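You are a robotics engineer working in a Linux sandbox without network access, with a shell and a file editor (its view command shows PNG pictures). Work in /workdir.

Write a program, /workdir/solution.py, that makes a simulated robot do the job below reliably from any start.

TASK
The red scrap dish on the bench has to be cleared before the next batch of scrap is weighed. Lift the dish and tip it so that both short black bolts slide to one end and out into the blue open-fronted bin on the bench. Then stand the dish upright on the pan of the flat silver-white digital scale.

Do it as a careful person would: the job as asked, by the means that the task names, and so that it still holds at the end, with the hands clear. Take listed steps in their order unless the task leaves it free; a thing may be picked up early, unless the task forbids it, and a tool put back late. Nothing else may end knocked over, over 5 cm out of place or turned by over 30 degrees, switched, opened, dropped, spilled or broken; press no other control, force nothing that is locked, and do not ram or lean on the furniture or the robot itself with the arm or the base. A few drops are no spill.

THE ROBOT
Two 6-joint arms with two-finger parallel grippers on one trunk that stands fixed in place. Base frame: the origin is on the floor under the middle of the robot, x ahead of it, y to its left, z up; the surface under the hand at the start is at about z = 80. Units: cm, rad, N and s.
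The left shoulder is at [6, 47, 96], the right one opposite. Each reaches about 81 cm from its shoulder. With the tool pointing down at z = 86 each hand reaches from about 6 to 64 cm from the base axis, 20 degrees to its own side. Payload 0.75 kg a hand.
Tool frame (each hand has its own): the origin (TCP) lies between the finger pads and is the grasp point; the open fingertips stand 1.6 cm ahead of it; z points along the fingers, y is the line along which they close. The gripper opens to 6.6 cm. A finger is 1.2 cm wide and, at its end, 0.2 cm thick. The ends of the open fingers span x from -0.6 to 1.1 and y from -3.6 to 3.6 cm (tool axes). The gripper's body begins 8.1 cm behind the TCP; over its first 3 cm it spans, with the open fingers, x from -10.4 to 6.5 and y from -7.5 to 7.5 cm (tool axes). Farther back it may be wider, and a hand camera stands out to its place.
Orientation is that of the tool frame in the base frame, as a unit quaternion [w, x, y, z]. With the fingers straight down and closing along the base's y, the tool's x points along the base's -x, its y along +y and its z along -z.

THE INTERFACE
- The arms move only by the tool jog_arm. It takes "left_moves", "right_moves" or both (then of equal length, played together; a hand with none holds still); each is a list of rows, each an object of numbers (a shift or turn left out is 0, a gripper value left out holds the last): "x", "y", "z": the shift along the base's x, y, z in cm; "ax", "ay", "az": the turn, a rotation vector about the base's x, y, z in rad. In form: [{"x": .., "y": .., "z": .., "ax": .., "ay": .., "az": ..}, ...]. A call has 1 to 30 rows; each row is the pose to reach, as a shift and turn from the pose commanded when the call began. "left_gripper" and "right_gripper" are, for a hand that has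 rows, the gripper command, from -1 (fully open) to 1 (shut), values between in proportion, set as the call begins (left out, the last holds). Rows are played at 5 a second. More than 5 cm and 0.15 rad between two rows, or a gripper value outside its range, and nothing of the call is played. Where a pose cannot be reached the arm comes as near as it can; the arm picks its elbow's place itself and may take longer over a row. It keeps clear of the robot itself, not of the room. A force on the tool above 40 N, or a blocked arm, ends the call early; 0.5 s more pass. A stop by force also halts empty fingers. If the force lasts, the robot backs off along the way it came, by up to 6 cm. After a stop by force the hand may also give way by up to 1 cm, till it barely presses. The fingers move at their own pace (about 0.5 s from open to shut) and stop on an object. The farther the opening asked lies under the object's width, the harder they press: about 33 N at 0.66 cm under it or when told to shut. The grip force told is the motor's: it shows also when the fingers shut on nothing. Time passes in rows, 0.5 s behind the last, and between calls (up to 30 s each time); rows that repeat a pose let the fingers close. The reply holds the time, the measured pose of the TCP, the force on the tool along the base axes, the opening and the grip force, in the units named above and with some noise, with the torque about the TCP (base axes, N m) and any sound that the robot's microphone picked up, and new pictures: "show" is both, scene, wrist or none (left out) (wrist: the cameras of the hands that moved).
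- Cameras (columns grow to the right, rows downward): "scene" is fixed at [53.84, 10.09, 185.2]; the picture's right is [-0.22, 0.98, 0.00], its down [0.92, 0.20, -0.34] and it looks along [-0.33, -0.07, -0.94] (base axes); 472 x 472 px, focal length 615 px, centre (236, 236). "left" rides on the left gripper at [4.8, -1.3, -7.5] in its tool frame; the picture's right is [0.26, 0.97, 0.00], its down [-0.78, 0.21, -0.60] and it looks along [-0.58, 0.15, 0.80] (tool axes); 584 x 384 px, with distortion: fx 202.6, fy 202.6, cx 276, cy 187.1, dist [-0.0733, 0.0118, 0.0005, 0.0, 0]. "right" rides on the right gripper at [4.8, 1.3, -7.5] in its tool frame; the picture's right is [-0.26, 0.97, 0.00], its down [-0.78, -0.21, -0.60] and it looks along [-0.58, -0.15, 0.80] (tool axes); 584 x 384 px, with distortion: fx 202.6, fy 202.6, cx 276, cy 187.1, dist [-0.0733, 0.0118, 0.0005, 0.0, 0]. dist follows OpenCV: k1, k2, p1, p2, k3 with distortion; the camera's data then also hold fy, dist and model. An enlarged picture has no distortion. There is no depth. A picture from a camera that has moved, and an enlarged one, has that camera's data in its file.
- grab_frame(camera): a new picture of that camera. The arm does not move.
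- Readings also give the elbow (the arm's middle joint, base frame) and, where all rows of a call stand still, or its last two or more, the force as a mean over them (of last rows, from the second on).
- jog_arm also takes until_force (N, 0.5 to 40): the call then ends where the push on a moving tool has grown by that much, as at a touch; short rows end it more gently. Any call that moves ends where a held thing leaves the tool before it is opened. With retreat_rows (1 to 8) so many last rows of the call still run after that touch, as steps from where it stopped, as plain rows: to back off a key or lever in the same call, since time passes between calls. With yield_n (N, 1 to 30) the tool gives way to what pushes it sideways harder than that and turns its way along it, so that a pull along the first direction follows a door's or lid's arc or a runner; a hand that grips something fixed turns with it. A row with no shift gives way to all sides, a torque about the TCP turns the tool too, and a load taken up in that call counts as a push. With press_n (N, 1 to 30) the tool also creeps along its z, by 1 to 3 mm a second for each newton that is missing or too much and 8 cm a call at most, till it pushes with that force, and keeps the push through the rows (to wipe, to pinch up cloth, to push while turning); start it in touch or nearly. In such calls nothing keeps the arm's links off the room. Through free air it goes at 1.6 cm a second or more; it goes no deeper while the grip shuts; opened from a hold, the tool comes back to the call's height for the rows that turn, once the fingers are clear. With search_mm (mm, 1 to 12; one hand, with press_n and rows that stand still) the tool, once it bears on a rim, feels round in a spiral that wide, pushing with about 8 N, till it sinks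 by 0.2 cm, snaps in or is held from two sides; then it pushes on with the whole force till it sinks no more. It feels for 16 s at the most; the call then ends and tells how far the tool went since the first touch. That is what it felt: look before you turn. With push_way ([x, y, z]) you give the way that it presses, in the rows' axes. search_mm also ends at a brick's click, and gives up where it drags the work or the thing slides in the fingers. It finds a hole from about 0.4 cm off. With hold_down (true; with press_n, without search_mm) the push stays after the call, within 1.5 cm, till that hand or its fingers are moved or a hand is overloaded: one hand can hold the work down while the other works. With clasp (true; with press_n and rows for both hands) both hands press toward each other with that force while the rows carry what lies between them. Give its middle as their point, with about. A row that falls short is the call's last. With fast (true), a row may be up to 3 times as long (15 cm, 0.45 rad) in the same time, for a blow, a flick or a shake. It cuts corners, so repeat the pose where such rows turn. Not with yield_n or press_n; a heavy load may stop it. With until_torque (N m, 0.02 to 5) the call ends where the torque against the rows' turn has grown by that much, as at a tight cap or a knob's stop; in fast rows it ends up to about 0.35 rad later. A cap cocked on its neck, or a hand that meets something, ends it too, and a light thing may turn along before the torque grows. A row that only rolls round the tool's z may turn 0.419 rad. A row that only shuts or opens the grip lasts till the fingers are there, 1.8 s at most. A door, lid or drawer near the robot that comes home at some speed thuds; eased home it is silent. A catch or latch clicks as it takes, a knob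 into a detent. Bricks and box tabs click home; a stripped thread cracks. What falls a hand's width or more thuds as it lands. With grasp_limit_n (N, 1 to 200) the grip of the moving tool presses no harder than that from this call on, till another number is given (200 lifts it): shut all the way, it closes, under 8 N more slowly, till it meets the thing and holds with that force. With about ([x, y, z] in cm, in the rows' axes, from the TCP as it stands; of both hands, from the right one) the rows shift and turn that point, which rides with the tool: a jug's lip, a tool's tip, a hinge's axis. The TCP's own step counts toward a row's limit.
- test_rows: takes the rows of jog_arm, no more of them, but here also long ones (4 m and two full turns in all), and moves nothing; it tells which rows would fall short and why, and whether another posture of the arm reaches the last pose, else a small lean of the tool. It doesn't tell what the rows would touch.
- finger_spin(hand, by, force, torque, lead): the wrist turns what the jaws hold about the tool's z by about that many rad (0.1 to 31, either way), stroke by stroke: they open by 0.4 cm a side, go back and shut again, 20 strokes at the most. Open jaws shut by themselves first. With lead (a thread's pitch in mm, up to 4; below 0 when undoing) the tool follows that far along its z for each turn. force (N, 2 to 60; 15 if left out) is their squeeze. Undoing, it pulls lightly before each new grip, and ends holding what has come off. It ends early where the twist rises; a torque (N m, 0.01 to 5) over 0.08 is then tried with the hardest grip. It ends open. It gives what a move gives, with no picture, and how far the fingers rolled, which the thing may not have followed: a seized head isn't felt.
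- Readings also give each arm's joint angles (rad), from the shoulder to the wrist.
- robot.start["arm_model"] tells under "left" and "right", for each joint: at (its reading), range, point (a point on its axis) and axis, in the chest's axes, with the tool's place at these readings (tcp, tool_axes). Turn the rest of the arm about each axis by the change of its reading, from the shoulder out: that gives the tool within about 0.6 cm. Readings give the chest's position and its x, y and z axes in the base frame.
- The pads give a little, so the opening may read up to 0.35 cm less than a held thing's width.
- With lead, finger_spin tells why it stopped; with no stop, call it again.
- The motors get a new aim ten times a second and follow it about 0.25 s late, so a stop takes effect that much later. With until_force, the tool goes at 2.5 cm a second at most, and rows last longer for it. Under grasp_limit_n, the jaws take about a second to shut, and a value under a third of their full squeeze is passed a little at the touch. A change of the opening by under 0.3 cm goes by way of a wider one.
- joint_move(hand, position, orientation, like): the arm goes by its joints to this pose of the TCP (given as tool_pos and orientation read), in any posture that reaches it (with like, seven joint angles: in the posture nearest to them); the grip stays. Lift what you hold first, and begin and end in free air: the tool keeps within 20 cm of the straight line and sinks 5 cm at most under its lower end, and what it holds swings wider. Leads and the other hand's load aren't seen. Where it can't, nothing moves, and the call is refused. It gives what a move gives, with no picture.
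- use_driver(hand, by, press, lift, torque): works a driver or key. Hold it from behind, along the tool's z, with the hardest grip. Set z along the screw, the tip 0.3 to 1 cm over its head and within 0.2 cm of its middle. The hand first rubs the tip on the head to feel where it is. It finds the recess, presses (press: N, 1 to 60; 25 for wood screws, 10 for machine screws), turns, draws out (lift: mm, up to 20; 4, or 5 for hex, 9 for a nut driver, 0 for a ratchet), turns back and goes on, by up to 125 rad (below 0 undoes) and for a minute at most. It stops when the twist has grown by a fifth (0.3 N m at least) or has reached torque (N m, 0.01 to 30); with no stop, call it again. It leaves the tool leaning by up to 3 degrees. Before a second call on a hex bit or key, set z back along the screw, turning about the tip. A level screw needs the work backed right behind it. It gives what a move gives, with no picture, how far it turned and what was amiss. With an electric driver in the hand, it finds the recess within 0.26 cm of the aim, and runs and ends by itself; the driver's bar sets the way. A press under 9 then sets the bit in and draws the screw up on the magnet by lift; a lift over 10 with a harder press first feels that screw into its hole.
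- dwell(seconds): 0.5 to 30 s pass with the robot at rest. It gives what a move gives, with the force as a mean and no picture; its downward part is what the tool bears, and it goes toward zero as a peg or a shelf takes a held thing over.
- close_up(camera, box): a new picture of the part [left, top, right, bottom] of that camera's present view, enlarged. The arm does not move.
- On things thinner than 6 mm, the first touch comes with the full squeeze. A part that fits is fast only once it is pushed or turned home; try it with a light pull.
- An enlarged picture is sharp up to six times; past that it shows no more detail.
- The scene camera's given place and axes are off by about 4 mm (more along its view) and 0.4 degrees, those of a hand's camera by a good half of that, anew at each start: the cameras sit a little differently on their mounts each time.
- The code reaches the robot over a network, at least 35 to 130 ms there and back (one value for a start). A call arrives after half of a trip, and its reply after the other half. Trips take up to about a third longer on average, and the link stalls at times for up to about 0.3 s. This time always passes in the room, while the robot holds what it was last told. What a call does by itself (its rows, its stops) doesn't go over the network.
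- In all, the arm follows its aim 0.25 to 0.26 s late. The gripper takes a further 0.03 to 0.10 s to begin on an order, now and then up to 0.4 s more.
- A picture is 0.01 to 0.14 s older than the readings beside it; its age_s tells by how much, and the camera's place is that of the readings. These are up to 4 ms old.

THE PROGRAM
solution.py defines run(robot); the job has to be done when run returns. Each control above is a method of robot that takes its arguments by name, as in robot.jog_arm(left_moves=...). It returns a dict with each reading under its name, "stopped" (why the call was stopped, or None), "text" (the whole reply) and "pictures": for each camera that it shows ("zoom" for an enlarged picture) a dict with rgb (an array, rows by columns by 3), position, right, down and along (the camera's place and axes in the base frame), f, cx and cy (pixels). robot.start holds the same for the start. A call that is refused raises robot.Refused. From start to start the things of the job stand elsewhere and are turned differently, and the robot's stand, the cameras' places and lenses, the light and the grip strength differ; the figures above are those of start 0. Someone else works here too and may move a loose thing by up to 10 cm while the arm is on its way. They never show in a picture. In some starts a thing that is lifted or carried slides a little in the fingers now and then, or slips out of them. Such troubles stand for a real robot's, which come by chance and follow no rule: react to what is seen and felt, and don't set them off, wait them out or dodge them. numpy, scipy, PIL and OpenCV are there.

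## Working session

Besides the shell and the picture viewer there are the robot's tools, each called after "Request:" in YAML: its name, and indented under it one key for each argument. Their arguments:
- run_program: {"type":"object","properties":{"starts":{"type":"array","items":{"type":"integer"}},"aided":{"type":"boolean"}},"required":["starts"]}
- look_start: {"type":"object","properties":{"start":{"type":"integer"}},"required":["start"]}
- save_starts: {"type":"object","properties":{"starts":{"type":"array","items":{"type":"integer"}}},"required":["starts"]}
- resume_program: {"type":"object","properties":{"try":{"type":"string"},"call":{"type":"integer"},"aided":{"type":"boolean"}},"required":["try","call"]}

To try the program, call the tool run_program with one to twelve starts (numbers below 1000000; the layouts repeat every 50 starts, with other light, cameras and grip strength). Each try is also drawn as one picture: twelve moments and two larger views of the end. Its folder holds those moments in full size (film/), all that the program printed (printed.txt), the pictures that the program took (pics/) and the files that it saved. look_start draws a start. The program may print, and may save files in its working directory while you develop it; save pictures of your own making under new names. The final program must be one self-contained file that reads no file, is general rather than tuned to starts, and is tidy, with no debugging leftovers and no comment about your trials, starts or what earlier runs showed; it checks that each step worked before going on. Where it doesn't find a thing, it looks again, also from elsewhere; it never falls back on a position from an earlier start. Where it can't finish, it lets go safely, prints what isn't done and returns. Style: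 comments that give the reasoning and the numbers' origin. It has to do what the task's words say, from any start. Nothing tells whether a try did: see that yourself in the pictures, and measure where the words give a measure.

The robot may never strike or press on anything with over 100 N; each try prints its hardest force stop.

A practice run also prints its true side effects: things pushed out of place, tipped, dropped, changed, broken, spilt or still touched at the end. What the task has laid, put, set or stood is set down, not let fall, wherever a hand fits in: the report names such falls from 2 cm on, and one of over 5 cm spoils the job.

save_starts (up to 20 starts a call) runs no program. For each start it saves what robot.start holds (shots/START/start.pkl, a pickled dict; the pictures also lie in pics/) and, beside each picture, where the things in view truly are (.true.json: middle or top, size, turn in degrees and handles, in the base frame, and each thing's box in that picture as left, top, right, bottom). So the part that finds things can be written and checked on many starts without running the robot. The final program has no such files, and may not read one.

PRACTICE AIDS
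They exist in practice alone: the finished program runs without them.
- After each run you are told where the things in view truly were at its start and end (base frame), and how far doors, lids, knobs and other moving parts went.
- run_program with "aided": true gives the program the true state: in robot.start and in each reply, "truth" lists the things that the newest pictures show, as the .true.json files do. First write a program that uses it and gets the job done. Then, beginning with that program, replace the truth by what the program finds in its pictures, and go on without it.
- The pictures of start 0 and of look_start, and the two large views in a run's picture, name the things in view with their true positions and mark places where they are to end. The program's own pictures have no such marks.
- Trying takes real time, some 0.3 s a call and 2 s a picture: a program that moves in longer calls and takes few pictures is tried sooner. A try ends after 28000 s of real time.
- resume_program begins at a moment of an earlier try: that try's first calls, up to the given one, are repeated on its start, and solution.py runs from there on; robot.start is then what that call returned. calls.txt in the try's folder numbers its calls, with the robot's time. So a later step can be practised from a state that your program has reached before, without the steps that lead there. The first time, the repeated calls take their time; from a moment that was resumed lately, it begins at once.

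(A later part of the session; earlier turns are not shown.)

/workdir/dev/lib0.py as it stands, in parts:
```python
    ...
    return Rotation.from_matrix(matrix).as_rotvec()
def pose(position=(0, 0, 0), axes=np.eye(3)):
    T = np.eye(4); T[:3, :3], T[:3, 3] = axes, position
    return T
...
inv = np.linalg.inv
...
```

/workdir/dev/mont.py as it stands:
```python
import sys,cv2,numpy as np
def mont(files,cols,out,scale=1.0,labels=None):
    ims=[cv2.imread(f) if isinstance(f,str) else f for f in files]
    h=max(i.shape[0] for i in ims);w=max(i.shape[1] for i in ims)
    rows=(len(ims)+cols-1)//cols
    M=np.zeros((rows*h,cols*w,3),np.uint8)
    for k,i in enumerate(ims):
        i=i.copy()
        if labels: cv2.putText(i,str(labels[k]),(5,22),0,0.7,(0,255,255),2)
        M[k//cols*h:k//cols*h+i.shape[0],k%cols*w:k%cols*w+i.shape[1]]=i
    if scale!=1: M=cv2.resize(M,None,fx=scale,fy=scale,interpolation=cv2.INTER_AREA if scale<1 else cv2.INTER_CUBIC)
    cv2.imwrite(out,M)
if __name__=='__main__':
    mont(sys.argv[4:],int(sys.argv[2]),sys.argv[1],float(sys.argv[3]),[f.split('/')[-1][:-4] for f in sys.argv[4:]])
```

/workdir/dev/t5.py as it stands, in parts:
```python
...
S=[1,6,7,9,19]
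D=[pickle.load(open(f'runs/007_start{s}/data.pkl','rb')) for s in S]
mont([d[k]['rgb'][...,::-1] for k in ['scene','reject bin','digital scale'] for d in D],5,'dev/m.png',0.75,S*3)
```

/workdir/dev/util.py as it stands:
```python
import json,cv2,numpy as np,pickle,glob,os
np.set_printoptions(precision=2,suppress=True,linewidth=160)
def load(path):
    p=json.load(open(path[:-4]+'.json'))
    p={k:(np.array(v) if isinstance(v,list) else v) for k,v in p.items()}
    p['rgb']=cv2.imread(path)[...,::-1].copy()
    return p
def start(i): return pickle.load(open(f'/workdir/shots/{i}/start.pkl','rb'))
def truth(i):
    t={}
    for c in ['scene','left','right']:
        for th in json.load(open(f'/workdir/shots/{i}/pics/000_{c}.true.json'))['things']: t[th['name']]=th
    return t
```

View /workdir/dev/m.png

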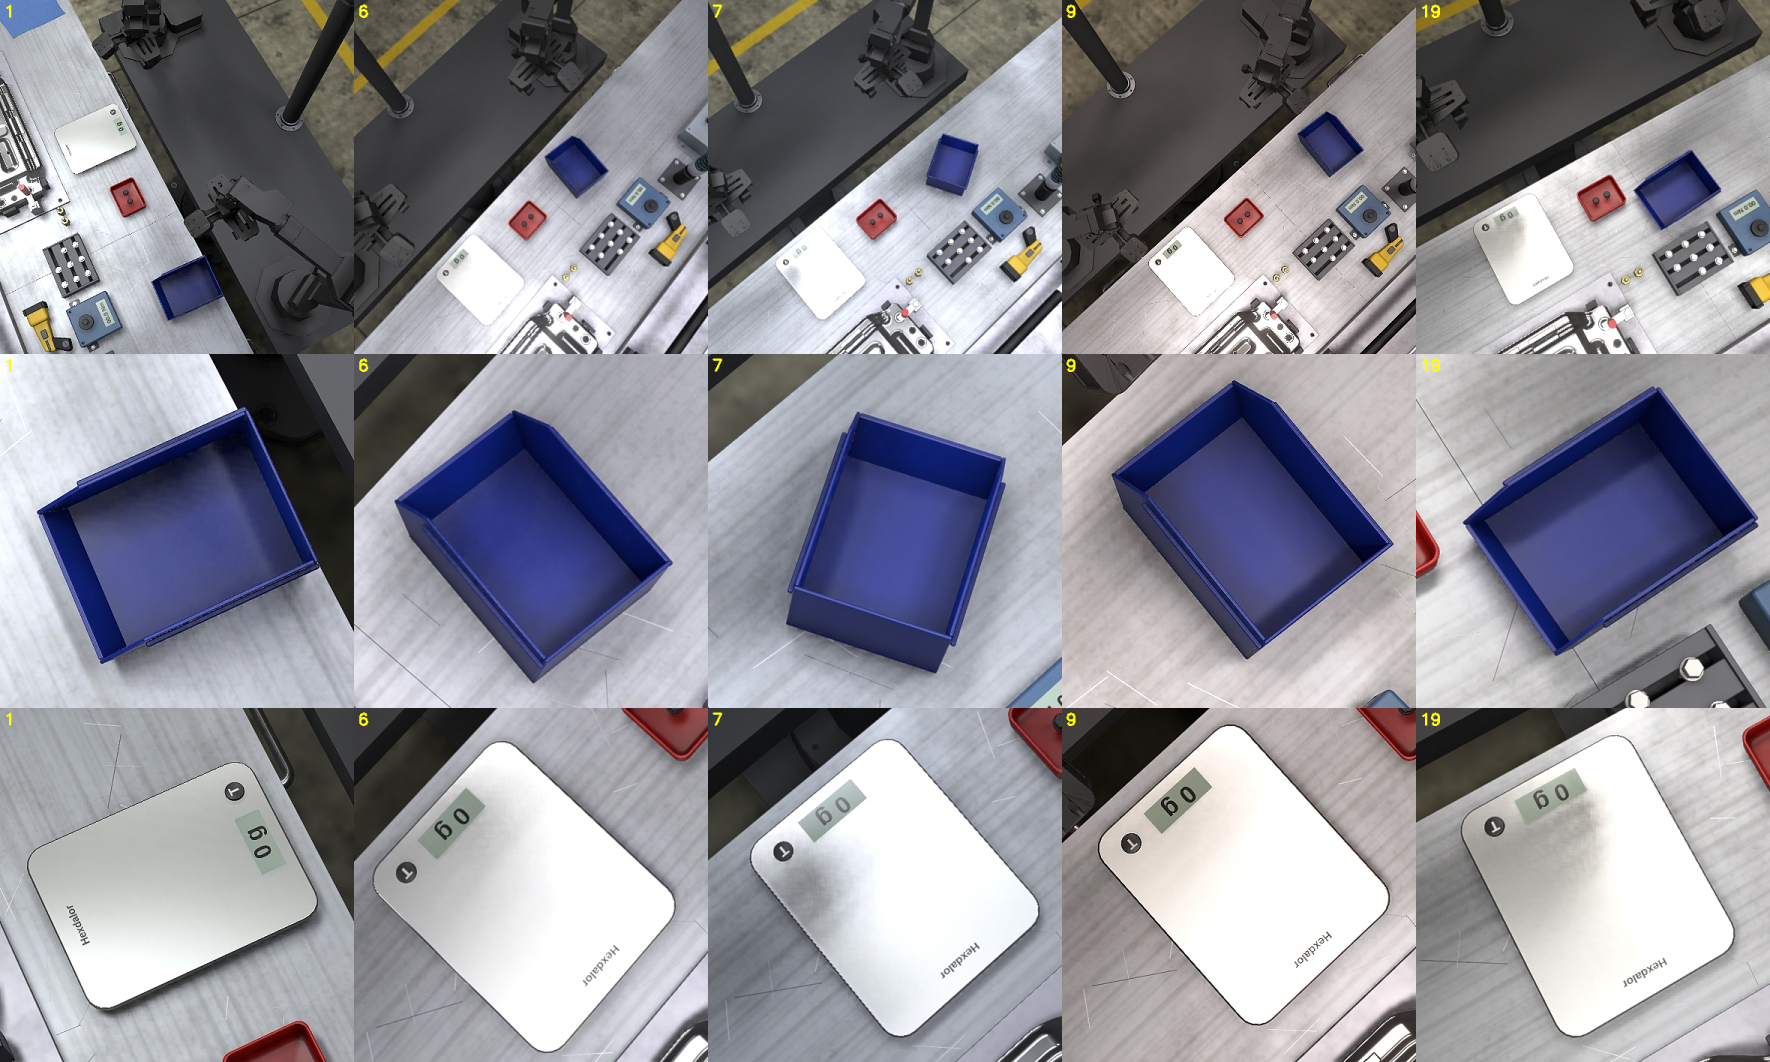

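```bash
mkdir -p /workdir/src; cd /workdir; cat > src/a_base.py <<'E'
"""Tip the two bolts from the red dish into the blue bin, then stand the dish on the scale.

The dish (8 cm across) is wider than the gripper opens, so it is pinched by a long wall.
One arm cannot span both the bin and the scale, so the dish changes hands on the bench.
Each round begins with a fresh look and does the next thing that is still undone; a thing
that was moved or a dish that slipped is thus met by the same code as the plain case.

Lengths are in cm, angles in rad, poses are 4 x 4 matrices in the base frame.
"""
from dataclasses import dataclass
from itertools import product

import cv2
import numpy as np
from numpy.linalg import inv, norm
from scipy.optimize import least_squares, minimize
from scipy.spatial.transform import Rotation

X, Y, Z = np.eye(3)
DEG = np.pi / 180


class Setback(Exception):
    """A step did not work out; the job goes on from a fresh look."""


# ---------------------------------------------------------------- geometry

def turn(vector):
    return cv2.Rodrigues(np.asarray(vector, float))[0]


def rotvec(matrix):
    return Rotation.from_matrix(matrix).as_rotvec()


def pose(position, axes=np.eye(3)):
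    T = np.eye(4)
    T[:3, :3], T[:3, 3] = axes, position
    return T


def level(x, y, z, yaw):
    return pose((x, y, z), turn(Z * yaw))


def raised(T, height):
    return pose(Z * height) @ T


def apply(T, points):
    return np.asarray(points) @ T[:3, :3].T + T[:3, 3]


def yaw_of(T):
    return np.arctan2(T[1, 0], T[0, 0])


def tilt_of(T):
    return np.arccos(np.clip(T[2, 2], -1, 1))


def wrap(angle):
    return (angle + np.pi) % (2 * np.pi) - np.pi


def apart(A, B):
    """Distance and angle between two poses."""
    return norm(A[:3, 3] - B[:3, 3]), norm(rotvec(A[:3, :3] @ B[:3, :3].T))


def blend(A, B, share):
    axes = turn(share * rotvec(B[:3, :3] @ A[:3, :3].T)) @ A[:3, :3]
    return pose(A[:3, 3] + share * (B[:3, 3] - A[:3, 3]), axes)


def corners(xs, ys, zs):
    return np.array(list(product(xs, ys, zs)), float)


def ring(half_x, half_y, radius, z):
    """Points round a level rectangle with rounded corners."""
    angle = (np.linspace(0, 1, 5) + np.arange(4)[:, None]).ravel() * np.pi / 2
    x = np.repeat([1, -1, -1, 1], 5) * (half_x - radius) + radius * np.cos(angle)
    y = np.repeat([1, 1, -1, -1], 5) * (half_y - radius) + radius * np.sin(angle)
    return np.c_[x, y, np.full(20, z)]


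def box_gap(points, T, size):
    """Distance of points from a box that stands on the origin of T (below 0 inside)."""
    over = np.abs(apply(inv(T), points) - Z * size[2] / 2) - np.array(size) / 2
    return norm(np.maximum(over, 0), axis=-1) + np.minimum(over.max(-1), 0)


# ---------------------------------------------------------------- the things
# Sizes are the things' own, details are measured in enlarged pictures. Each thing's frame
# lies in the middle of its underside.

BENCH = 80.0
DISH_SIZE = (10.0, 8.0, 3.0)
DISH_WALL, DISH_FLOOR = 0.3, 0.4
DISH = np.vstack([ring(4.88, 3.88, 1.0, 3.0), ring(5, 4, 1.1, 2.9), ring(5, 4, 1.1, 0.5)])
BIN_SIZE = (11.5, 16.5, 7.5)
BIN = np.vstack([corners((-5.5, 5.5), (-8.25, 8.25), (0.0, 5.0)),    # low front at -y
                 corners((-5.75, 5.75), (-5.6, 8.25), (7.4,))])      # rails along the sides
SCALE_SIZE = (17.0, 22.0, 1.8)
SCALE_CORNER = 2.2
BUTTON = np.array([5.5, -8.6, 1.8])      # the dark tare button, which must not be pressed
PAN = np.array([0.0, 1.8, 1.8])          # middle of the weighing area, clear of the display
BOLTS = 2


def hand_parts(opening):
    """Corners of the hand's convex parts in tool axes, fingers first (from side views of it)."""
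    parts = []
    for side in (-1, 1):
        def section(xs, ys, z):
            return corners(xs, side * (opening / 2 + np.array(ys)), (z,))
        waist = section((-2.3, 2.1), (0.5, 2.6), -3.6)
        parts.append(np.vstack([section((-0.6, 0.6), (0, 0.2), 1.6), waist]))
        parts.append(np.vstack([waist, section((-2.7, 3.0), (0.7, 3.0), -5.0),
                                section((-2.7, 3.0), (0.8, 3.0), -6.0),
                                section((-2.3, 2.3), (0.8, 3.0), -8.1)]))
    return parts + [corners((-2.3, 3.2), (-7.6, 7.6), (-8.1, -11.0)),     # finger rail
                    corners((3.0, 6.6), (-2.5, 2.5), (-7.5, -10.2)),      # camera
                    corners((-3.0, -10.6), (-2.6, 2.6), (-10.2, -14.5)),  # bracket
                    corners((-3.5, 3.5), (-3.5, 3.5), (-11.0, -22.0))]    # wrist
E
cat > src/b_vision.py <<'E'


# ---------------------------------------------------------------- seeing

class View:
    """A picture with its camera. `hidden` lists convex point sets that block the view."""

    def __init__(self, picture, hidden=(), slack=0.0):
        self.rgb = cv2.GaussianBlur(picture["rgb"].astype(np.float32), (0, 0), 0.7)
        axes = np.c_[picture["right"], picture["down"], picture["along"]]
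        self.T = pose(picture["position"], Rotation.from_matrix(axes).as_matrix())
        self.K = np.array([[picture["f"], 0, picture["cx"]],
                           [0, picture.get("fy", picture["f"]), picture["cy"]], [0, 0, 1.0]])
        self.dist = np.array(picture.get("dist", np.zeros(5)), float)
        self.size = np.array(self.rgb.shape[1::-1])
        self.hidden, self.slack = hidden, slack

    def flatten(self, points):
        """Base-frame points on the ideal image plane at distance 1."""
        seen = (np.asarray(points) - self.T[:3, 3]) @ self.T[:3, :3]
        return seen[..., :2] / np.maximum(seen[..., 2:], 0.3)

    def pixels(self, points):
        flat = self.flatten(points)
        r2 = np.minimum((flat ** 2).sum(-1, keepdims=True), 5)    # the lens model's range
        flat = flat * (1 + self.dist[0] * r2 + self.dist[1] * r2 ** 2)
        return flat * self.K.diagonal()[:2] + self.K[:2, 2]

    def undistort(self, pixels):
        pixels = np.asarray(pixels, float).reshape(-1, 1, 2)
        return cv2.undistortPointsIter(pixels, self.K, self.dist, None, None, (3, 20, 1e-6))[:, 0]

    def on_plane(self, pixels, z):
        flat = self.undistort(pixels)
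        rays = np.c_[flat, np.ones(len(flat))] @ self.T[:3, :3].T
        return self.T[:3, 3] + rays * (z - self.T[2, 3]) / np.minimum(rays[:, 2:], -1e-3)

    def distance(self, point):
        return norm(point - self.T[:3, 3])

    def sample(self, image, points):
        """The image's values where a 2-D array of base-frame points is seen."""
        return cv2.remap(image, self.pixels(points).astype(np.float32), None, cv2.INTER_LINEAR,
                         borderMode=cv2.BORDER_REPLICATE)

    def outside(self, shape, flat):
        """How far image-plane points lie outside a convex shape's outline (below 0 inside)."""
        seen = self.flatten(shape)
        hull = seen[cv2.convexHull(seen.astype(np.float32), returnPoints=False)[:, 0]]
        edge = np.roll(hull, -1, 0) - hull
        normal = np.c_[edge[:, 1], -edge[:, 0]] / (norm(edge, axis=1, keepdims=True) + 1e-12)
        return (flat @ normal.T - (hull * normal).sum(1)).max(-1)

    def clear(self, pixels):
        """Which pixels lie within the picture and are not covered by the robot."""
        ok = ((pixels > 2) & (pixels < self.size - 3)).all(1)
        flat = self.undistort(pixels)
        for part in self.hidden:
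            ok &= self.outside(part, flat) > self.slack
        return ok

    def tint(self, channel):
        """How far one colour stands out over the others; the 15 calms the grain in the dark."""
        own = self.rgb[..., channel]
        return (own - np.delete(self.rgb, channel, -1).max(-1)) / (own + 15)


@dataclass(frozen=True)
class Thing:
    name: str
    shape: np.ndarray
    channel: int
    tint: float       # halfway between the grey bench (under 0.1) and the thing's palest wall
    area: tuple       # least and most cm^2 that it covers, seen from above


RED_DISH = Thing("dish", DISH, 0, 0.24, (22, 140))
BLUE_BIN = Thing("bin", BIN, 2, 0.20, (70, 400))


def patches(view, thing):
    """Outlines (in pixels) of the patches of the thing's colour, largest first."""
    mask = (view.tint(thing.channel) > thing.tint).astype(np.uint8)
    mask = cv2.morphologyEx(mask, cv2.MORPH_OPEN, np.ones((2, 2), np.uint8))
    found = cv2.findContours(mask, cv2.RETR_EXTERNAL, cv2.CHAIN_APPROX_NONE)[0]
    found = sorted((c for c in found if len(c) > 30), key=cv2.contourArea, reverse=True)
    return [c[:, 0].astype(float) for c in found[:8]]


def fit_outline(view, thing, outline, guess, spread):
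    """The pose near `guess` whose silhouette fits the outline, and the share of it that does.

    `spread` tells how far the guess may be off: in x and y, in z, in tilt and in yaw.
    """
    step = np.roll(outline, -3, 0) - np.roll(outline, 3, 0)
    outward = np.c_[-step[:, 1], step[:, 0]] / (norm(step, axis=1, keepdims=True) + 1e-9)
    edge = (outline + 0.4 * outward)[::max(1, len(outline) // 200)]    # contours run inside
    flat, true_edge = view.undistort(edge), view.clear(edge)
    if true_edge.sum() < 20:
        return guess, 0.0
    distance = view.distance(guess[:3, 3])
    grain = max(0.05, 0.7 * distance / view.K[0, 0])
    spread = np.array(spread)[[0, 0, 1, 2, 2, 3]]

    def moved(change):
        return pose(guess[:3, 3] + change[:3], turn(change[3:]) @ guess[:3, :3])

    def gaps(change):
        return view.outside(apply(moved(change), thing.shape), flat) * distance

    def misfit(change, scale):
        # Whatever covers the thing draws its outline inward, never outward: so points far
        # inside are forgiven and points outside are not.
        gap = gaps(change) / scale
        cost = np.where(gap > 0, 2 * np.sqrt(1 + gap ** 2) - 2, np.log1p(gap ** 2) * true_edge)
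        return np.r_[np.sign(gap) * np.sqrt(cost), 2 * change / spread]

    change = np.zeros(6)
    for scale in (6 * grain, grain):
        change = least_squares(misfit, change, x_scale=[1, 1, 1, 0.2, 0.2, 0.2],
                               args=(scale,), max_nfev=25, ftol=1e-4).x
    gap = gaps(change)
    counted = true_edge | (gap > 3 * grain)
    return moved(change), float(np.mean(np.abs(gap[counted]) < 3 * grain))


STANDING = (5.0, 0.1, 0.3 * DEG, 0.5)     # level on its support, place and yaw open
HAND_EYE = (4.0, 4.0, 0.15, 0.3)          # what a hand camera's read pose may be off


def find_standing(view, thing, support=BENCH, spread=STANDING):
    """Search a whole picture for a thing that stands level; gives its pose and the fit's share."""
    best, best_share = None, 0.0
    height = thing.shape[:, 2].max()
    for outline in patches(view, thing):
        ground = view.on_plane(outline, support + height / 2)[:, :2].astype(np.float32)
        (x, y), sides, angle = cv2.minAreaRect(ground)
        if not thing.area[0] < sides[0] * sides[1] < thing.area[1]:
            continue
        for quarter in range(4 if thing is BLUE_BIN else 2):
            guess = level(x, y, support, (angle + 90 * quarter) * DEG)
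            T, share = fit_outline(view, thing, outline, guess, spread)
            if share > best_share:
                best, best_share = T, share
    return best, best_share


def track(view, thing, guess, spread):
    """Fit a thing that should be near `guess`; gives its pose and the fit's share."""
    shape = apply(guess, thing.shape)
    distance = view.distance(guess[:3, 3])
    for outline in patches(view, thing):
        if np.median(view.outside(shape, view.undistort(outline[::5]))) * distance < 3:
            return fit_outline(view, thing, outline, guess, spread)
    return guess, 0.0


class ScaleFinder:
    """The scale has the bench's own grey, so it is known by its edge and its dark button."""

    def __init__(self, view):
        self.view = view
        self.grey = np.log(view.rgb.mean(-1) + 10)
        # Edge points with their normals, 16 to a side, short of the rounded corners.
        run, points, normals = np.linspace(-1, 1, 16)[:, None], [], []
        half = np.array(SCALE_SIZE) / 2
        for out, along in ((X, Y), (-X, Y), (Y, X), (-Y, X)):
            points.append(out * half + run * along * (half - SCALE_CORNER) + Z * SCALE_SIZE[2])
            normals.append(np.tile(out, (16, 1)))
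        self.points, self.normals = np.vstack(points), np.vstack(normals)

    def edges(self, T, reach):
        """For each edge point, how clear a line runs within `reach` of it (0 to 1)."""
        across = np.linspace(-reach, reach, 5)[:, None, None] * self.normals
        grey = self.view.sample(self.grey, apply(T, self.points + across))
        return np.minimum(np.ptp(grey, axis=0) / 0.12, 1)    # the bench's grain makes 0.03

    def button(self, T):
        """How much darker the button's place is than its surround (0 to 1)."""
        angle = np.linspace(0, 2 * np.pi, 12, endpoint=False)
        circle = np.c_[np.cos(angle), np.sin(angle), 0 * angle]
        disc, surround = self.view.sample(
            self.grey, apply(T, BUTTON + np.array([0.65 * circle, 1.6 * circle])))
        return float(np.clip((np.median(surround) - np.median(disc)) / 0.4, 0, 1))

    def score(self, T, reach):
        """Edge all round, no edge 1 cm inside it, and the button in its corner."""
        inner = self.points - self.normals * np.array([0.8, 1.3])[:, None, None]
        grey = self.view.sample(self.grey, apply(T, inner))
        clutter = np.minimum(np.ptp(grey, axis=0) / 0.25, 1).mean()
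        return self.edges(T, reach).mean() - clutter + 0.3 * (self.button(T) - 1)

    def refine(self, T, reaches):
        state = np.array([T[0, 3], T[1, 3], yaw_of(T) * 10])    # 10 cm lever evens the steps
        for reach in reaches:
            state = minimize(lambda s: -self.score(level(s[0], s[1], BENCH, s[2] / 10), reach),
                             state, method="Nelder-Mead",
                             options={"initial_simplex": state + reach * np.eye(4, 3, -1),
                                      "xatol": 0.02, "fatol": 0.002}).x
        T = level(state[0], state[1], BENCH, state[2] / 10)
        return T, self.score(T, reaches[-1])

    def search(self):
        """Likely poses, best first: every small dark spot is tried as the button."""
        top = BENCH + SCALE_SIZE[2]
        xs, ys = np.arange(15, 70, 0.25), np.arange(-65, 65, 0.25)    # all that the arms reach
        ground = corners(xs, ys, (top,)).reshape(len(xs), len(ys), 3)
        plan = self.view.sample(self.grey, ground)
        spots = cv2.morphologyEx(plan, cv2.MORPH_BLACKHAT, np.ones((11, 11), np.uint8))
        spots = cv2.GaussianBlur(spots, (0, 0), 2.0)
        peaks = (spots == cv2.dilate(spots, np.ones((9, 9), np.uint8))) & (spots > 0.15)
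        tried = []
        for spot in ground[peaks]:
            if self.button(pose(spot - BUTTON)) > 0.4:
                for yaw in np.arange(0, 360, 4) * DEG:
                    T = pose(spot - turn(Z * yaw) @ BUTTON, turn(Z * yaw))
                    tried.append((self.score(T, 0.6), T))
        picked = []
        for _, T in sorted(tried, key=lambda entry: -entry[0]):
            if len(picked) < 4 and all(norm(T[:3, 3] - other[:3, 3]) > 3 for other in picked):
                picked.append(T)
        return sorted((self.refine(T, (0.6, 0.35)) for T in picked), key=lambda entry: -entry[1])
E
cat > dev/t6.py <<'E'
import sys,time;sys.path.insert(0,'dev')
from util import *
exec(open('src/a_base.py').read()+open('src/b_vision.py').read())
def err(T,t,sym=360):
    if T is None: return None
    e=(np.degrees(yaw_of(T))-t['yaw']+sym/2)%sym-sym/2
    return np.r_[T[:2,3]-t['centre'][:2],e].round(1)
for f in sorted(glob.glob('runs/007_*/data.pkl')):
    d=pickle.load(open(f,'rb'));t=d['truth'];v=View(d['scene']);t0=time.time()
    s=f[9:16]
    for th,n,sym in((RED_DISH,'scrap dish',180),(BLUE_BIN,'reject bin',360)):
        T,sh=find_standing(v,th);T2,sh2=find_standing(View(d[n]),th)
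        s+=f' {err(T,t[n],sym)} {sh:.2f} {err(T2,t[n],sym)} {sh2:.2f} |'
    t1=time.time()
    c=ScaleFinder(v).search();T2,s2=ScaleFinder(View(d['digital scale'])).refine(c[0][0],(.4,.2))
    print(s,err(c[0][0],t['digital scale']),[round(float(x[1]),2) for x in c],err(T2,t['digital scale']),round(s2,2),round(t1-t0,1),round(time.time()-t1,1))
for i in range(20):
    v=View(start(i)['pictures']['scene']);t=truth(i);s=str(i)
    for th,n,sym in((RED_DISH,'scrap dish',180),(BLUE_BIN,'reject bin',360)):
        T,sh=find_standing(v,th);s+=f' {err(T,t[n],sym)} {sh:.2f} |'
    c=ScaleFinder(v).search()
    print(s,err(c[0][0],t['digital scale']) if c else None,[round(float(x[1]),2) for x in c])
E
python3 dev/t6.py
```

```text
start1/ [ 0.4  0.1 -0.2] 1.00 [ 0.4 -0.1  0.1] 0.98 | [ 0.3  0.5 -0.1] 0.99 [ 0.5  0.4 -0.4] 0.52 | [ 0.3 -0.2  0.8] [0.95, 0.67, 0.6, 0.58] [ 0.2 -0.1  1. ] 0.97 1.3 12.5
start13 [ 0.   0.6 -0.1] 1.00 [ 0.   0.4 -0.1] 0.97 | [0.2 0.6 0. ] 1.00 [0.4 0.5 0.2] 0.78 | [-0.2  0.4  0.4] [0.95, 0.61, 0.6, 0.41] [-0.2  0.9 -0.1] 0.98 0.8 12.2
start18 [ 0.  -0.4  0.6] 1.00 [-0.1 -0.5  0.2] 1.00 | [-0.1 -0.9  0. ] 0.79 [-0.  -1.  -0.3] 0.74 | [-0.2 -0.5  0.4] [0.96, 0.55, 0.53, 0.49] [-0.2 -0.4  0.2] 0.96 1.1 8.5
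start19 [-0.   0.6 -0.3] 1.00 [-0.2  0.6 -0.1] 1.00 | [  0.2   1.6 179.2] 0.95 [  0.2   1.4 178.5] 0.59 | [-0.5  0.2 -1.3] [0.92, 0.64, 0.57, 0.55] [-0.5  0.4 -0.2] 0.96 0.9 8.9
start4/ [ 0.4  0.3 -0.1] 1.00 [0.3 0.1 0. ] 0.97 | [ 0.4  0.4 -0. ] 1.00 [ 0.6  0.3 -0.3] 0.89 | [24.   4.3 86.3] [0.62, 0.54, 0.53, 0.48] [24.2  4.4 87.5] -0.04 1.2 12.4
start6/ [ 0.1 -0.7 -0.4] 1.00 [-0.1 -0.7 -0.2] 1.00 | [ 0.  -0.6 -0.2] 0.84 [-0.1 -0.9  0.1] 0.72 | [-0.4 -0.7  0.3] [0.86, 0.73, 0.57, 0.54] [-0.4 -0.7 -0.1] 0.96 1.6 12.9
start7/ [ 0.6  0.7 -0.3] 1.00 [ 0.4  0.8 -0.3] 0.97 | [ 0.7  0.8 -0.6] 0.79 [ 1.   0.1 -0.6] 0.35 | [ 0.3  0.6 -1. ] [0.82, 0.55, 0.51, 0.49] [ 0.2  0.8 -0.2] 0.96 1.0 10.7
start9/ [-0.5  1.   0.1] 1.00 [-0.7  1.   0.1] 1.00 | [-0.6  1.2  0.3] 0.99 [-0.7  1.   0.8] 0.79 | [-1.1  0.9  0.1] [0.96, 0.61, 0.6, 0.58] [-0.9  0.9  0.1] 0.98 1.1 11.5
0 [-0.6  0.5 -0.2] 1.00 | [-0.6  0.6 -1.5] 0.63 | [-0.7  0.3 -1.2] [0.87, 0.58, 0.51, 0.44]
1 [ 0.3  0.1 -0.1] 1.00 | [ 0.3  0.5 -0.3] 0.98 | [30.6 40.6  3.5] [0.66, 0.59, 0.59, 0.57]
2 [-0.1  0.1 -0.1] 1.00 | [-0.   0.1 -0.1] 0.97 | [ 31.1 -10.   38.1] [0.66, 0.53, 0.52, 0.48]
3 [ 0.5 -0.7 -0.1] 1.00 | [   0.1   -0.4 -179.6] 0.95 | [ 0.5 -0.9 -2.1] [0.89, 0.59, 0.53, 0.49]
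4 [ 0.4  0.3 -0.2] 1.00 | [ 0.4  0.4 -0. ] 1.00 | [23.9  4.3 86.5] [0.62, 0.52, 0.51, 0.48]
5 [ 0.4  0.8 -0.2] 1.00 | [ 0.5  0.9 -0.4] 0.99 | [24.   4.7 87.2] [0.69, 0.59, 0.54, 0.53]
6 [ 0.1 -0.7 -0.4] 1.00 | [-0.  -0.6 -0. ] 0.76 | [-0.4 -0.6 -0.1] [0.83, 0.74, 0.61, 0.56]
7 [ 0.6  0.7 -0.3] 1.00 | [ 0.8  0.8 -0.5] 0.80 | [ 0.4  0.5 -1. ] [0.81, 0.51, 0.49, 0.48]
8 [0.2 0.5 0.4] 1.00 | [0.1 0.2 0.6] 1.00 | [0.2 0.5 1.4] [0.88, 0.65, 0.51, 0.5]
9 [-0.5  1.   0.3] 1.00 | [-0.6  1.2  0.1] 0.98 | [-0.9  0.9  0.3] [0.93, 0.59, 0.58, 0.57]
10 [ 0.3 -0.2  0. ] 1.00 | [  0.5   0.5 179.8] 0.94 | [-0.3 -0.2  0.8] [0.91, 0.61, 0.6, 0.6]
11 [ 0.  -0.2  0.3] 1.00 | [  -0.6   -0.2 -179.4] 0.94 | [ 27.5  26.2 -87.5] [0.58, 0.55, 0.55, 0.47]
12 [-0.4  0.5 -0. ] 1.00 | [-0.5  0.4 -0.8] 1.00 | [-0.6  0.2 -0.6] [0.96, 0.59, 0.57, 0.52]
13 [0.  0.6 0. ] 1.00 | [0.2 0.7 0.1] 1.00 | [-0.2  0.2  1.9] [0.86, 0.61, 0.6, 0.55]
14 [ 0.4 -0.1 -0.2] 1.00 | [ 0.2 -0.6 -0.3] 0.70 | [-0.3  0.1 -0.2] [0.98, 0.73, 0.63, 0.55]
15 [-0.1 -0.  -0.1] 1.00 | [0.  0.5 1.3] 0.76 | [-0.4 -0.2 -0.3] [0.93, 0.55, 0.53, 0.48]
16 [ 0.1  0.7 -0.1] 1.00 | [ 0.1  0.6 -0.4] 1.00 | [-5.6 30.1 85.6] [0.56, 0.55, 0.55, 0.36]
17 [ 0.7  0.4 -0.1] 1.00 | [ 0.8  0.6 -1. ] 0.82 | [0.1 0.4 0.5] [0.92, 0.63, 0.56, 0.49]
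18 [ 0.  -0.4  0.5] 1.00 | [-0.1 -0.9 -0. ] 0.79 | [-0.3 -0.7  0.7] [0.97, 0.56, 0.5, 0.5]
19 [-0.   0.6 -0.3] 1.00 | [  0.2   1.6 179.1] 0.95 | [-0.5  0.1  0. ] [0.92, 0.64, 0.63, 0.57]
```

```bash
cd /workdir; cat > dev/t7.py <<'E'
import sys,time;sys.path.insert(0,'dev')
from util import *
from mont import mont
exec(open('src/a_base.py').read()+open('src/b_vision.py').read())
out=[]
for s in (1,7,19,6):
    d=pickle.load(open(f'runs/007_start{s}/data.pkl','rb'));t=d['truth']['reject bin']
    off=find_standing(View(d['scrap dish']),RED_DISH)[0][:2,3]-d['truth']['scrap dish']['centre'][:2]
    T=level(*(t['centre'][:2]+off),80,t['yaw']*DEG)
    v=View(d['reject bin']);im=d['reject bin']['rgb'][...,::-1].copy()
    for o in patches(v,BLUE_BIN)[:1]:
        for p in o.astype(int): im[p[1],p[0]]=(0,255,255)
    for p in v.pixels(apply(T,BIN)): cv2.circle(im,tuple(p.round().astype(int)),3,(0,0,255),-1)
    out.append(im)
for s in (4,5,11,16):
    v=View(start(s)['pictures']['scene']);f=ScaleFinder(v);t=truth(s)['digital scale']
    xs, ys = np.arange(15, 70, 0.25), np.arange(-55, 5, 0.25)
    g=corners(xs,ys,(81.8,)).reshape(len(xs),len(ys),3)
    out.append(cv2.resize(v.sample(v.rgb,g).astype('uint8')[...,::-1],None,fx=2,fy=2))
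    T=level(*t['centre'][:2],80,t['yaw']*DEG);T,sc=f.refine(T,(.6,.35));print(s,sc,f.button(T))
mont(out,4,'dev/m.png')
E
python3 dev/t7.py
```

```text
4 0.8283135 0.7711350917816162
5 0.7941083 1.0
11 0.8911774 1.0
16 0.9382668 1.0
```

View /workdir/dev/m.png

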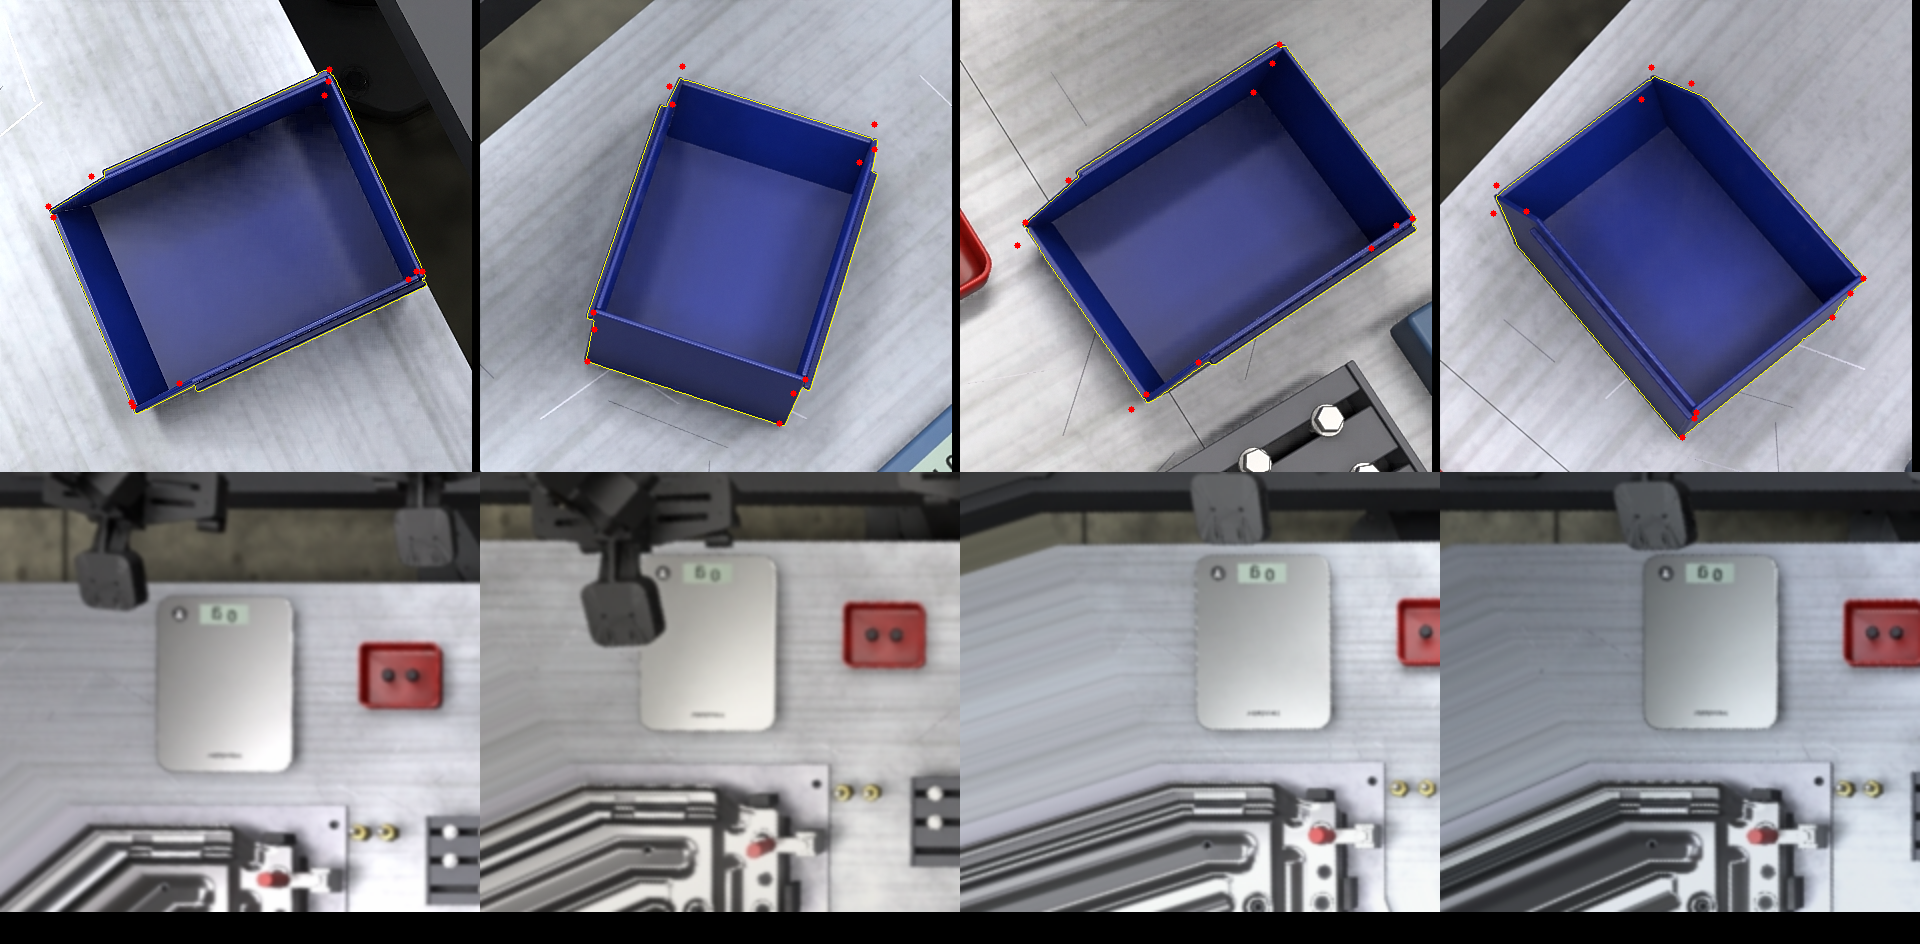

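```bash
cd /workdir; cat > dev/t8.py <<'E'
import sys,time;sys.path.insert(0,'dev')
from util import *
exec(open('src/a_base.py').read()+open('src/b_vision.py').read())
data=[]
for f in sorted(glob.glob('runs/007_*/data.pkl')):
    d=pickle.load(open(f,'rb'));t=d['truth']['reject bin']
    off=find_standing(View(d['scrap dish']),RED_DISH)[0][:2,3]-d['truth']['scrap dish']['centre'][:2]
    v=View(d['reject bin']);o=patches(v,BLUE_BIN)[0][::6]
    data.append((v,v.undistort(o),np.r_[t['centre'][:2]+off,t['yaw']*DEG]))
def shape(p):
    w,yb,zf,yc,wr,back=p
    return np.vstack([corners((-w,w),(yb,back),(0,)),corners((-w,w),(-8.25,),(zf,)),corners((-wr,wr),(yc,back),(7.4,))])
def res(x):
    r=[]
    for k,(v,fl,s) in enumerate(data):
        e=x[6+3*k:9+3*k];T=level(s[0]+e[0],s[1]+e[1],80,s[2]+e[2])
        r.append(v.outside(apply(T,shape(x[:6])),fl)*v.distance(T[:3,3]));r.append(e*[.3,.3,10])
    return np.concatenate(r)
r=least_squares(res,np.r_[5.5,-6.5,4,-4.8,5.75,8.25,np.zeros(24)],loss='soft_l1',f_scale=.05)
print(r.x,np.abs(r.fun).mean(),np.percentile(np.abs(r.fun),[80,90,95]))
E
python3 dev/t8.py
```

```text
[ 5.5  -5.87  3.43 -4.72  6.07  8.22 -0.01  0.39 -0.    0.39  0.05  0.    0.09  0.09  0.    0.22  0.17 -0.01  0.26  0.22 -0.    0.03 -0.17 -0.    0.16  0.04
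 -0.01 -0.11 -0.04 -0.  ] 0.0656374074050363 [0.08 0.16 0.25]
```

```bash
cd /workdir; python3 - <<'E'
import re
p='src/a_base.py';s=open(p).read()
a=s.index('BIN_SIZE =');b=s.index('SCALE_SIZE =')
s=s[:a]+'''BIN_SIZE = (12.1, 16.5, 7.5)             # over the rails along its sides
BIN = np.vstack([corners((-5.5, 5.5), (-5.9, 8.25), (0.0,)),       # floor
                 corners((-5.5, 5.5), (-8.25,), (3.4,)),           # low, sloping front at -y
                 corners((-6.05, 6.05), (-4.7, 8.25), (7.4,))])    # rails
'''+s[b:]
open(p,'w').write(s)
p='src/b_vision.py';s=open(p).read()
a=s.index('    def search(self):')
s=s[:a]+'''    def search(self):
        """Likely poses with their scores, best first, from a plan view of all within reach."""
        cell, margin = 0.4, 36    # the margin, in cells, holds the scale's half diagonal
        xs, ys = np.arange(5, 80, cell), np.arange(-75, 75, cell)
        ground = corners(xs, ys, (BENCH + SCALE_SIZE[2],)).reshape(len(xs), len(ys), 3)
        plan = self.view.sample(self.grey, ground)
        slope = np.dstack(np.gradient(plan))
        busy = np.minimum(norm(slope, axis=-1) / 0.06, 1)
        inside = corners(np.linspace(-7, 7, 6), np.linspace(-5, 7, 6), (0,))

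        def mean_at(image, offsets):
            rows, columns = np.array(image.shape) - 2 * margin
            cells = np.round(offsets[:, :2] / cell).astype(int) + margin
            return sum(image[i:i + rows, j:j + columns] for i, j in cells) / len(cells)

        tried = []
        for yaw in np.arange(0, 180, 3) * DEG:
            axes = turn(Z * yaw)
            lead = np.abs(slope @ axes[:2, 0]) - np.abs(slope @ axes[:2, 1])
            match = -mean_at(busy, inside @ axes.T)
            for sign, points in ((1, self.points[:32]), (-1, self.points[32:])):
                line = cv2.dilate(np.clip(sign * lead / 0.04, 0, 1), np.ones((3, 3), np.uint8))
                match = match + mean_at(line, points @ axes.T) / 2
            i, j = np.unravel_index(match.argmax(), match.shape)
            tried.append((match[i, j], xs[i + margin], ys[j + margin], yaw))
        picked = []
        for _, x, y, yaw in sorted(tried, reverse=True):
            if len(picked) < 3 and all(np.hypot(x - a, y - b) > 3 for a, b, _ in picked):
                picked.append((x, y, yaw))
        found = [self.refine(level(x, y, BENCH, yaw + flip), (0.6, 0.35))
                 for x, y, yaw in picked for flip in (0, np.pi)]
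        return sorted(found, key=lambda entry: -entry[1])
'''
open(p,'w').write(s)
E
python3 dev/t6.py
```

```text
start1/ [ 0.4  0.1 -0.2] 1.00 [ 0.4 -0.1  0.1] 0.98 | [ 0.3  0.4 -0. ] 1.00 [ 0.5  0.3 -0. ] 0.93 | [ 0.3 -0.2  0.5] [0.95, 0.65, 0.49, 0.27, 0.04, 0.04] [ 0.2 -0.2 -0.1] 0.98 1.1 1.4
start13 [ 0.   0.6 -0.1] 1.00 [ 0.   0.4 -0.1] 0.97 | [ 0.3  0.6 -0.2] 0.99 [0.4 0.4 0. ] 0.95 | [-0.2  0.4  0.5] [0.95, 0.65, 0.5, 0.4, 0.23, 0.09] [-0.2  0.6 -0.2] 0.98 0.9 1.4
start18 [ 0.  -0.4  0.6] 1.00 [-0.1 -0.5  0.2] 1.00 | [ 0.  -0.5  0.3] 0.79 [ 0.  -0.5  0.2] 0.75 | [-0.2 -0.4  0.2] [0.96, 0.66, 0.29, 0.28, 0.08, 0.08] [-0.2 -0.3  0.2] 0.96 1.0 1.3
start19 [-0.   0.6 -0.3] 1.00 [-0.2  0.6 -0.1] 1.00 | [ 0.2  0.7 -0.3] 1.00 [ 0.1  0.6 -0.3] 0.93 | [-0.5  0.2 -1.3] [0.92, 0.62, 0.23, 0.23, 0.22, 0.22] [-0.5  0.3 -0.1] 0.96 0.8 1.0
start4/ [ 0.4  0.3 -0.1] 1.00 [0.3 0.1 0. ] 0.97 | [0.5 0.5 0.2] 1.00 [ 0.6  0.3 -0.1] 0.94 | [ 0.1 -0.1  0.2] [0.87, 0.61, 0.35, 0.31, 0.14, 0.14] [ 0.2 -0.  -0.5] 0.96 0.6 0.9
start6/ [ 0.1 -0.7 -0.4] 1.00 [-0.1 -0.7 -0.2] 1.00 | [ 0.  -0.7 -0.6] 1.00 [-0.1 -0.8 -0.2] 0.97 | [-0.4 -0.7  0.2] [0.86, 0.56, 0.17, 0.17, 0.16, 0.02] [-0.4 -0.5  0.2] 0.97 0.9 1.1
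start7/ [ 0.6  0.7 -0.3] 1.00 [ 0.4  0.8 -0.3] 0.97 | [ 0.7  0.8 -0.6] 1.00 [ 0.7  0.7 -0.6] 0.93 | [ 0.4  0.5 -0.9] [0.82, 0.52, 0.21, 0.21, 0.2, 0.19] [ 0.2  0.8 -0.2] 0.96 0.5 0.9
start9/ [-0.5  1.   0.1] 1.00 [-0.7  1.   0.1] 1.00 | [-0.7  1.1 -0.5] 0.99 [-0.8  0.9 -0.1] 0.93 | [-1.1  0.9 -0. ] [0.95, 0.66, 0.32, 0.32, 0.05, -0.01] [-0.9  0.9 -0. ] 0.98 0.7 0.8
0 [-0.6  0.5 -0.2] 1.00 | [-0.6  0.5 -1.1] 0.85 | [ 25.2  29.2 -79.6] [0.56, 0.48, 0.46, 0.32, 0.29, 0.28]
1 [ 0.3  0.1 -0.1] 1.00 | [ 0.3  0.4 -0.1] 1.00 | [ 0.3 -0.8  0.2] [0.68, 0.52, 0.5, 0.41, 0.24, 0.22]
2 [-0.1  0.1 -0.1] 1.00 | [ 0.   0.2 -0.3] 1.00 | [-0.4  0.   0.6] [0.93, 0.63, 0.48, 0.22, 0.21, 0.19]
3 [ 0.5 -0.7 -0.1] 1.00 | [ 0.5 -0.7  0.4] 1.00 | [  4.   -0.8 179. ] [0.53, 0.5, 0.3, 0.3, 0.12, 0.09]
4 [ 0.4  0.3 -0.2] 1.00 | [0.5 0.5 0.1] 1.00 | [ 0.1 -0.2 -0.4] [0.83, 0.6, 0.36, 0.34, 0.23, 0.2]
5 [ 0.4  0.8 -0.2] 1.00 | [ 0.4  0.9 -0.9] 1.00 | [0.1 0.3 0. ] [0.79, 0.54, 0.49, 0.37, 0.31, 0.25]
6 [ 0.1 -0.7 -0.4] 1.00 | [-0.  -0.7 -0.5] 0.91 | [-0.4 -0.6 -0.1] [0.83, 0.53, 0.16, 0.15, 0.03, 0.02]
7 [ 0.6  0.7 -0.3] 1.00 | [ 0.7  0.8 -0.5] 1.00 | [ 0.4  0.5 -1. ] [0.81, 0.51, 0.5, 0.23, 0.11, 0.1]
8 [0.2 0.5 0.4] 1.00 | [0.1 0.3 0.7] 1.00 | [0.2 0.5 1.4] [0.88, 0.58, 0.51, 0.24, 0.19, 0.11]
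9 [-0.5  1.   0.3] 1.00 | [-0.7  1.1 -0.6] 0.97 | [-1.   0.9  0.4] [0.93, 0.63]
10 [ 0.3 -0.2  0. ] 1.00 | [ 0.3 -0.1  0.3] 0.97 | [  3.7  -0.2 178.9] [0.57, 0.55, 0.23, 0.12, 0.11, 0.11]
11 [ 0.  -0.2  0.3] 1.00 | [-0.1 -0.2  0.7] 1.00 | [-0.1 -0.2  1.4] [0.89, 0.61, 0.54, 0.2, -0.01, -0.01]
12 [-0.4  0.5 -0. ] 1.00 | [-0.4  0.5 -0.1] 1.00 | [-0.6  0.3 -0. ] [0.95, 0.66, 0.23, 0.21, 0.18, 0.18]
13 [0.  0.6 0. ] 1.00 | [ 0.3  0.6 -0. ] 0.99 | [-0.2  0.2  2. ] [0.86, 0.56, 0.5, 0.36, 0.22, 0.09]
14 [ 0.4 -0.1 -0.2] 1.00 | [ 0.5 -0.2 -0. ] 0.76 | [-0.3  0.  -0.3] [0.97, 0.67, 0.35, 0.08, 0.08, 0.04]
15 [-0.1 -0.  -0.1] 1.00 | [-0.   0.3  1.5] 0.85 | [-0.4 -0.2 -0.7] [0.93, 0.62, 0.37, 0.24, 0.14, 0.03]
16 [ 0.1  0.7 -0.1] 1.00 | [ 0.2  0.6 -0.1] 1.00 | [-0.1  0.6 -0.2] [0.94, 0.64, 0.26, 0.14, 0.14, 0.09]
17 [ 0.7  0.4 -0.1] 1.00 | [ 0.9  0.6 -0.5] 1.00 | [0.2 0.3 0.3] [0.91, 0.61, 0.14, 0.13, 0.1, -0.0]
18 [ 0.  -0.4  0.5] 1.00 | [ 0.  -0.5  0.3] 0.79 | [-0.3 -0.6 -0.6] [0.97, 0.67, 0.3, 0.29, 0.29, 0.24]
19 [-0.   0.6 -0.3] 1.00 | [ 0.2  0.7 -0.4] 1.00 | [-0.5  0.1  0.2] [0.92, 0.62, 0.22, 0.18, 0.13, 0.06]
```

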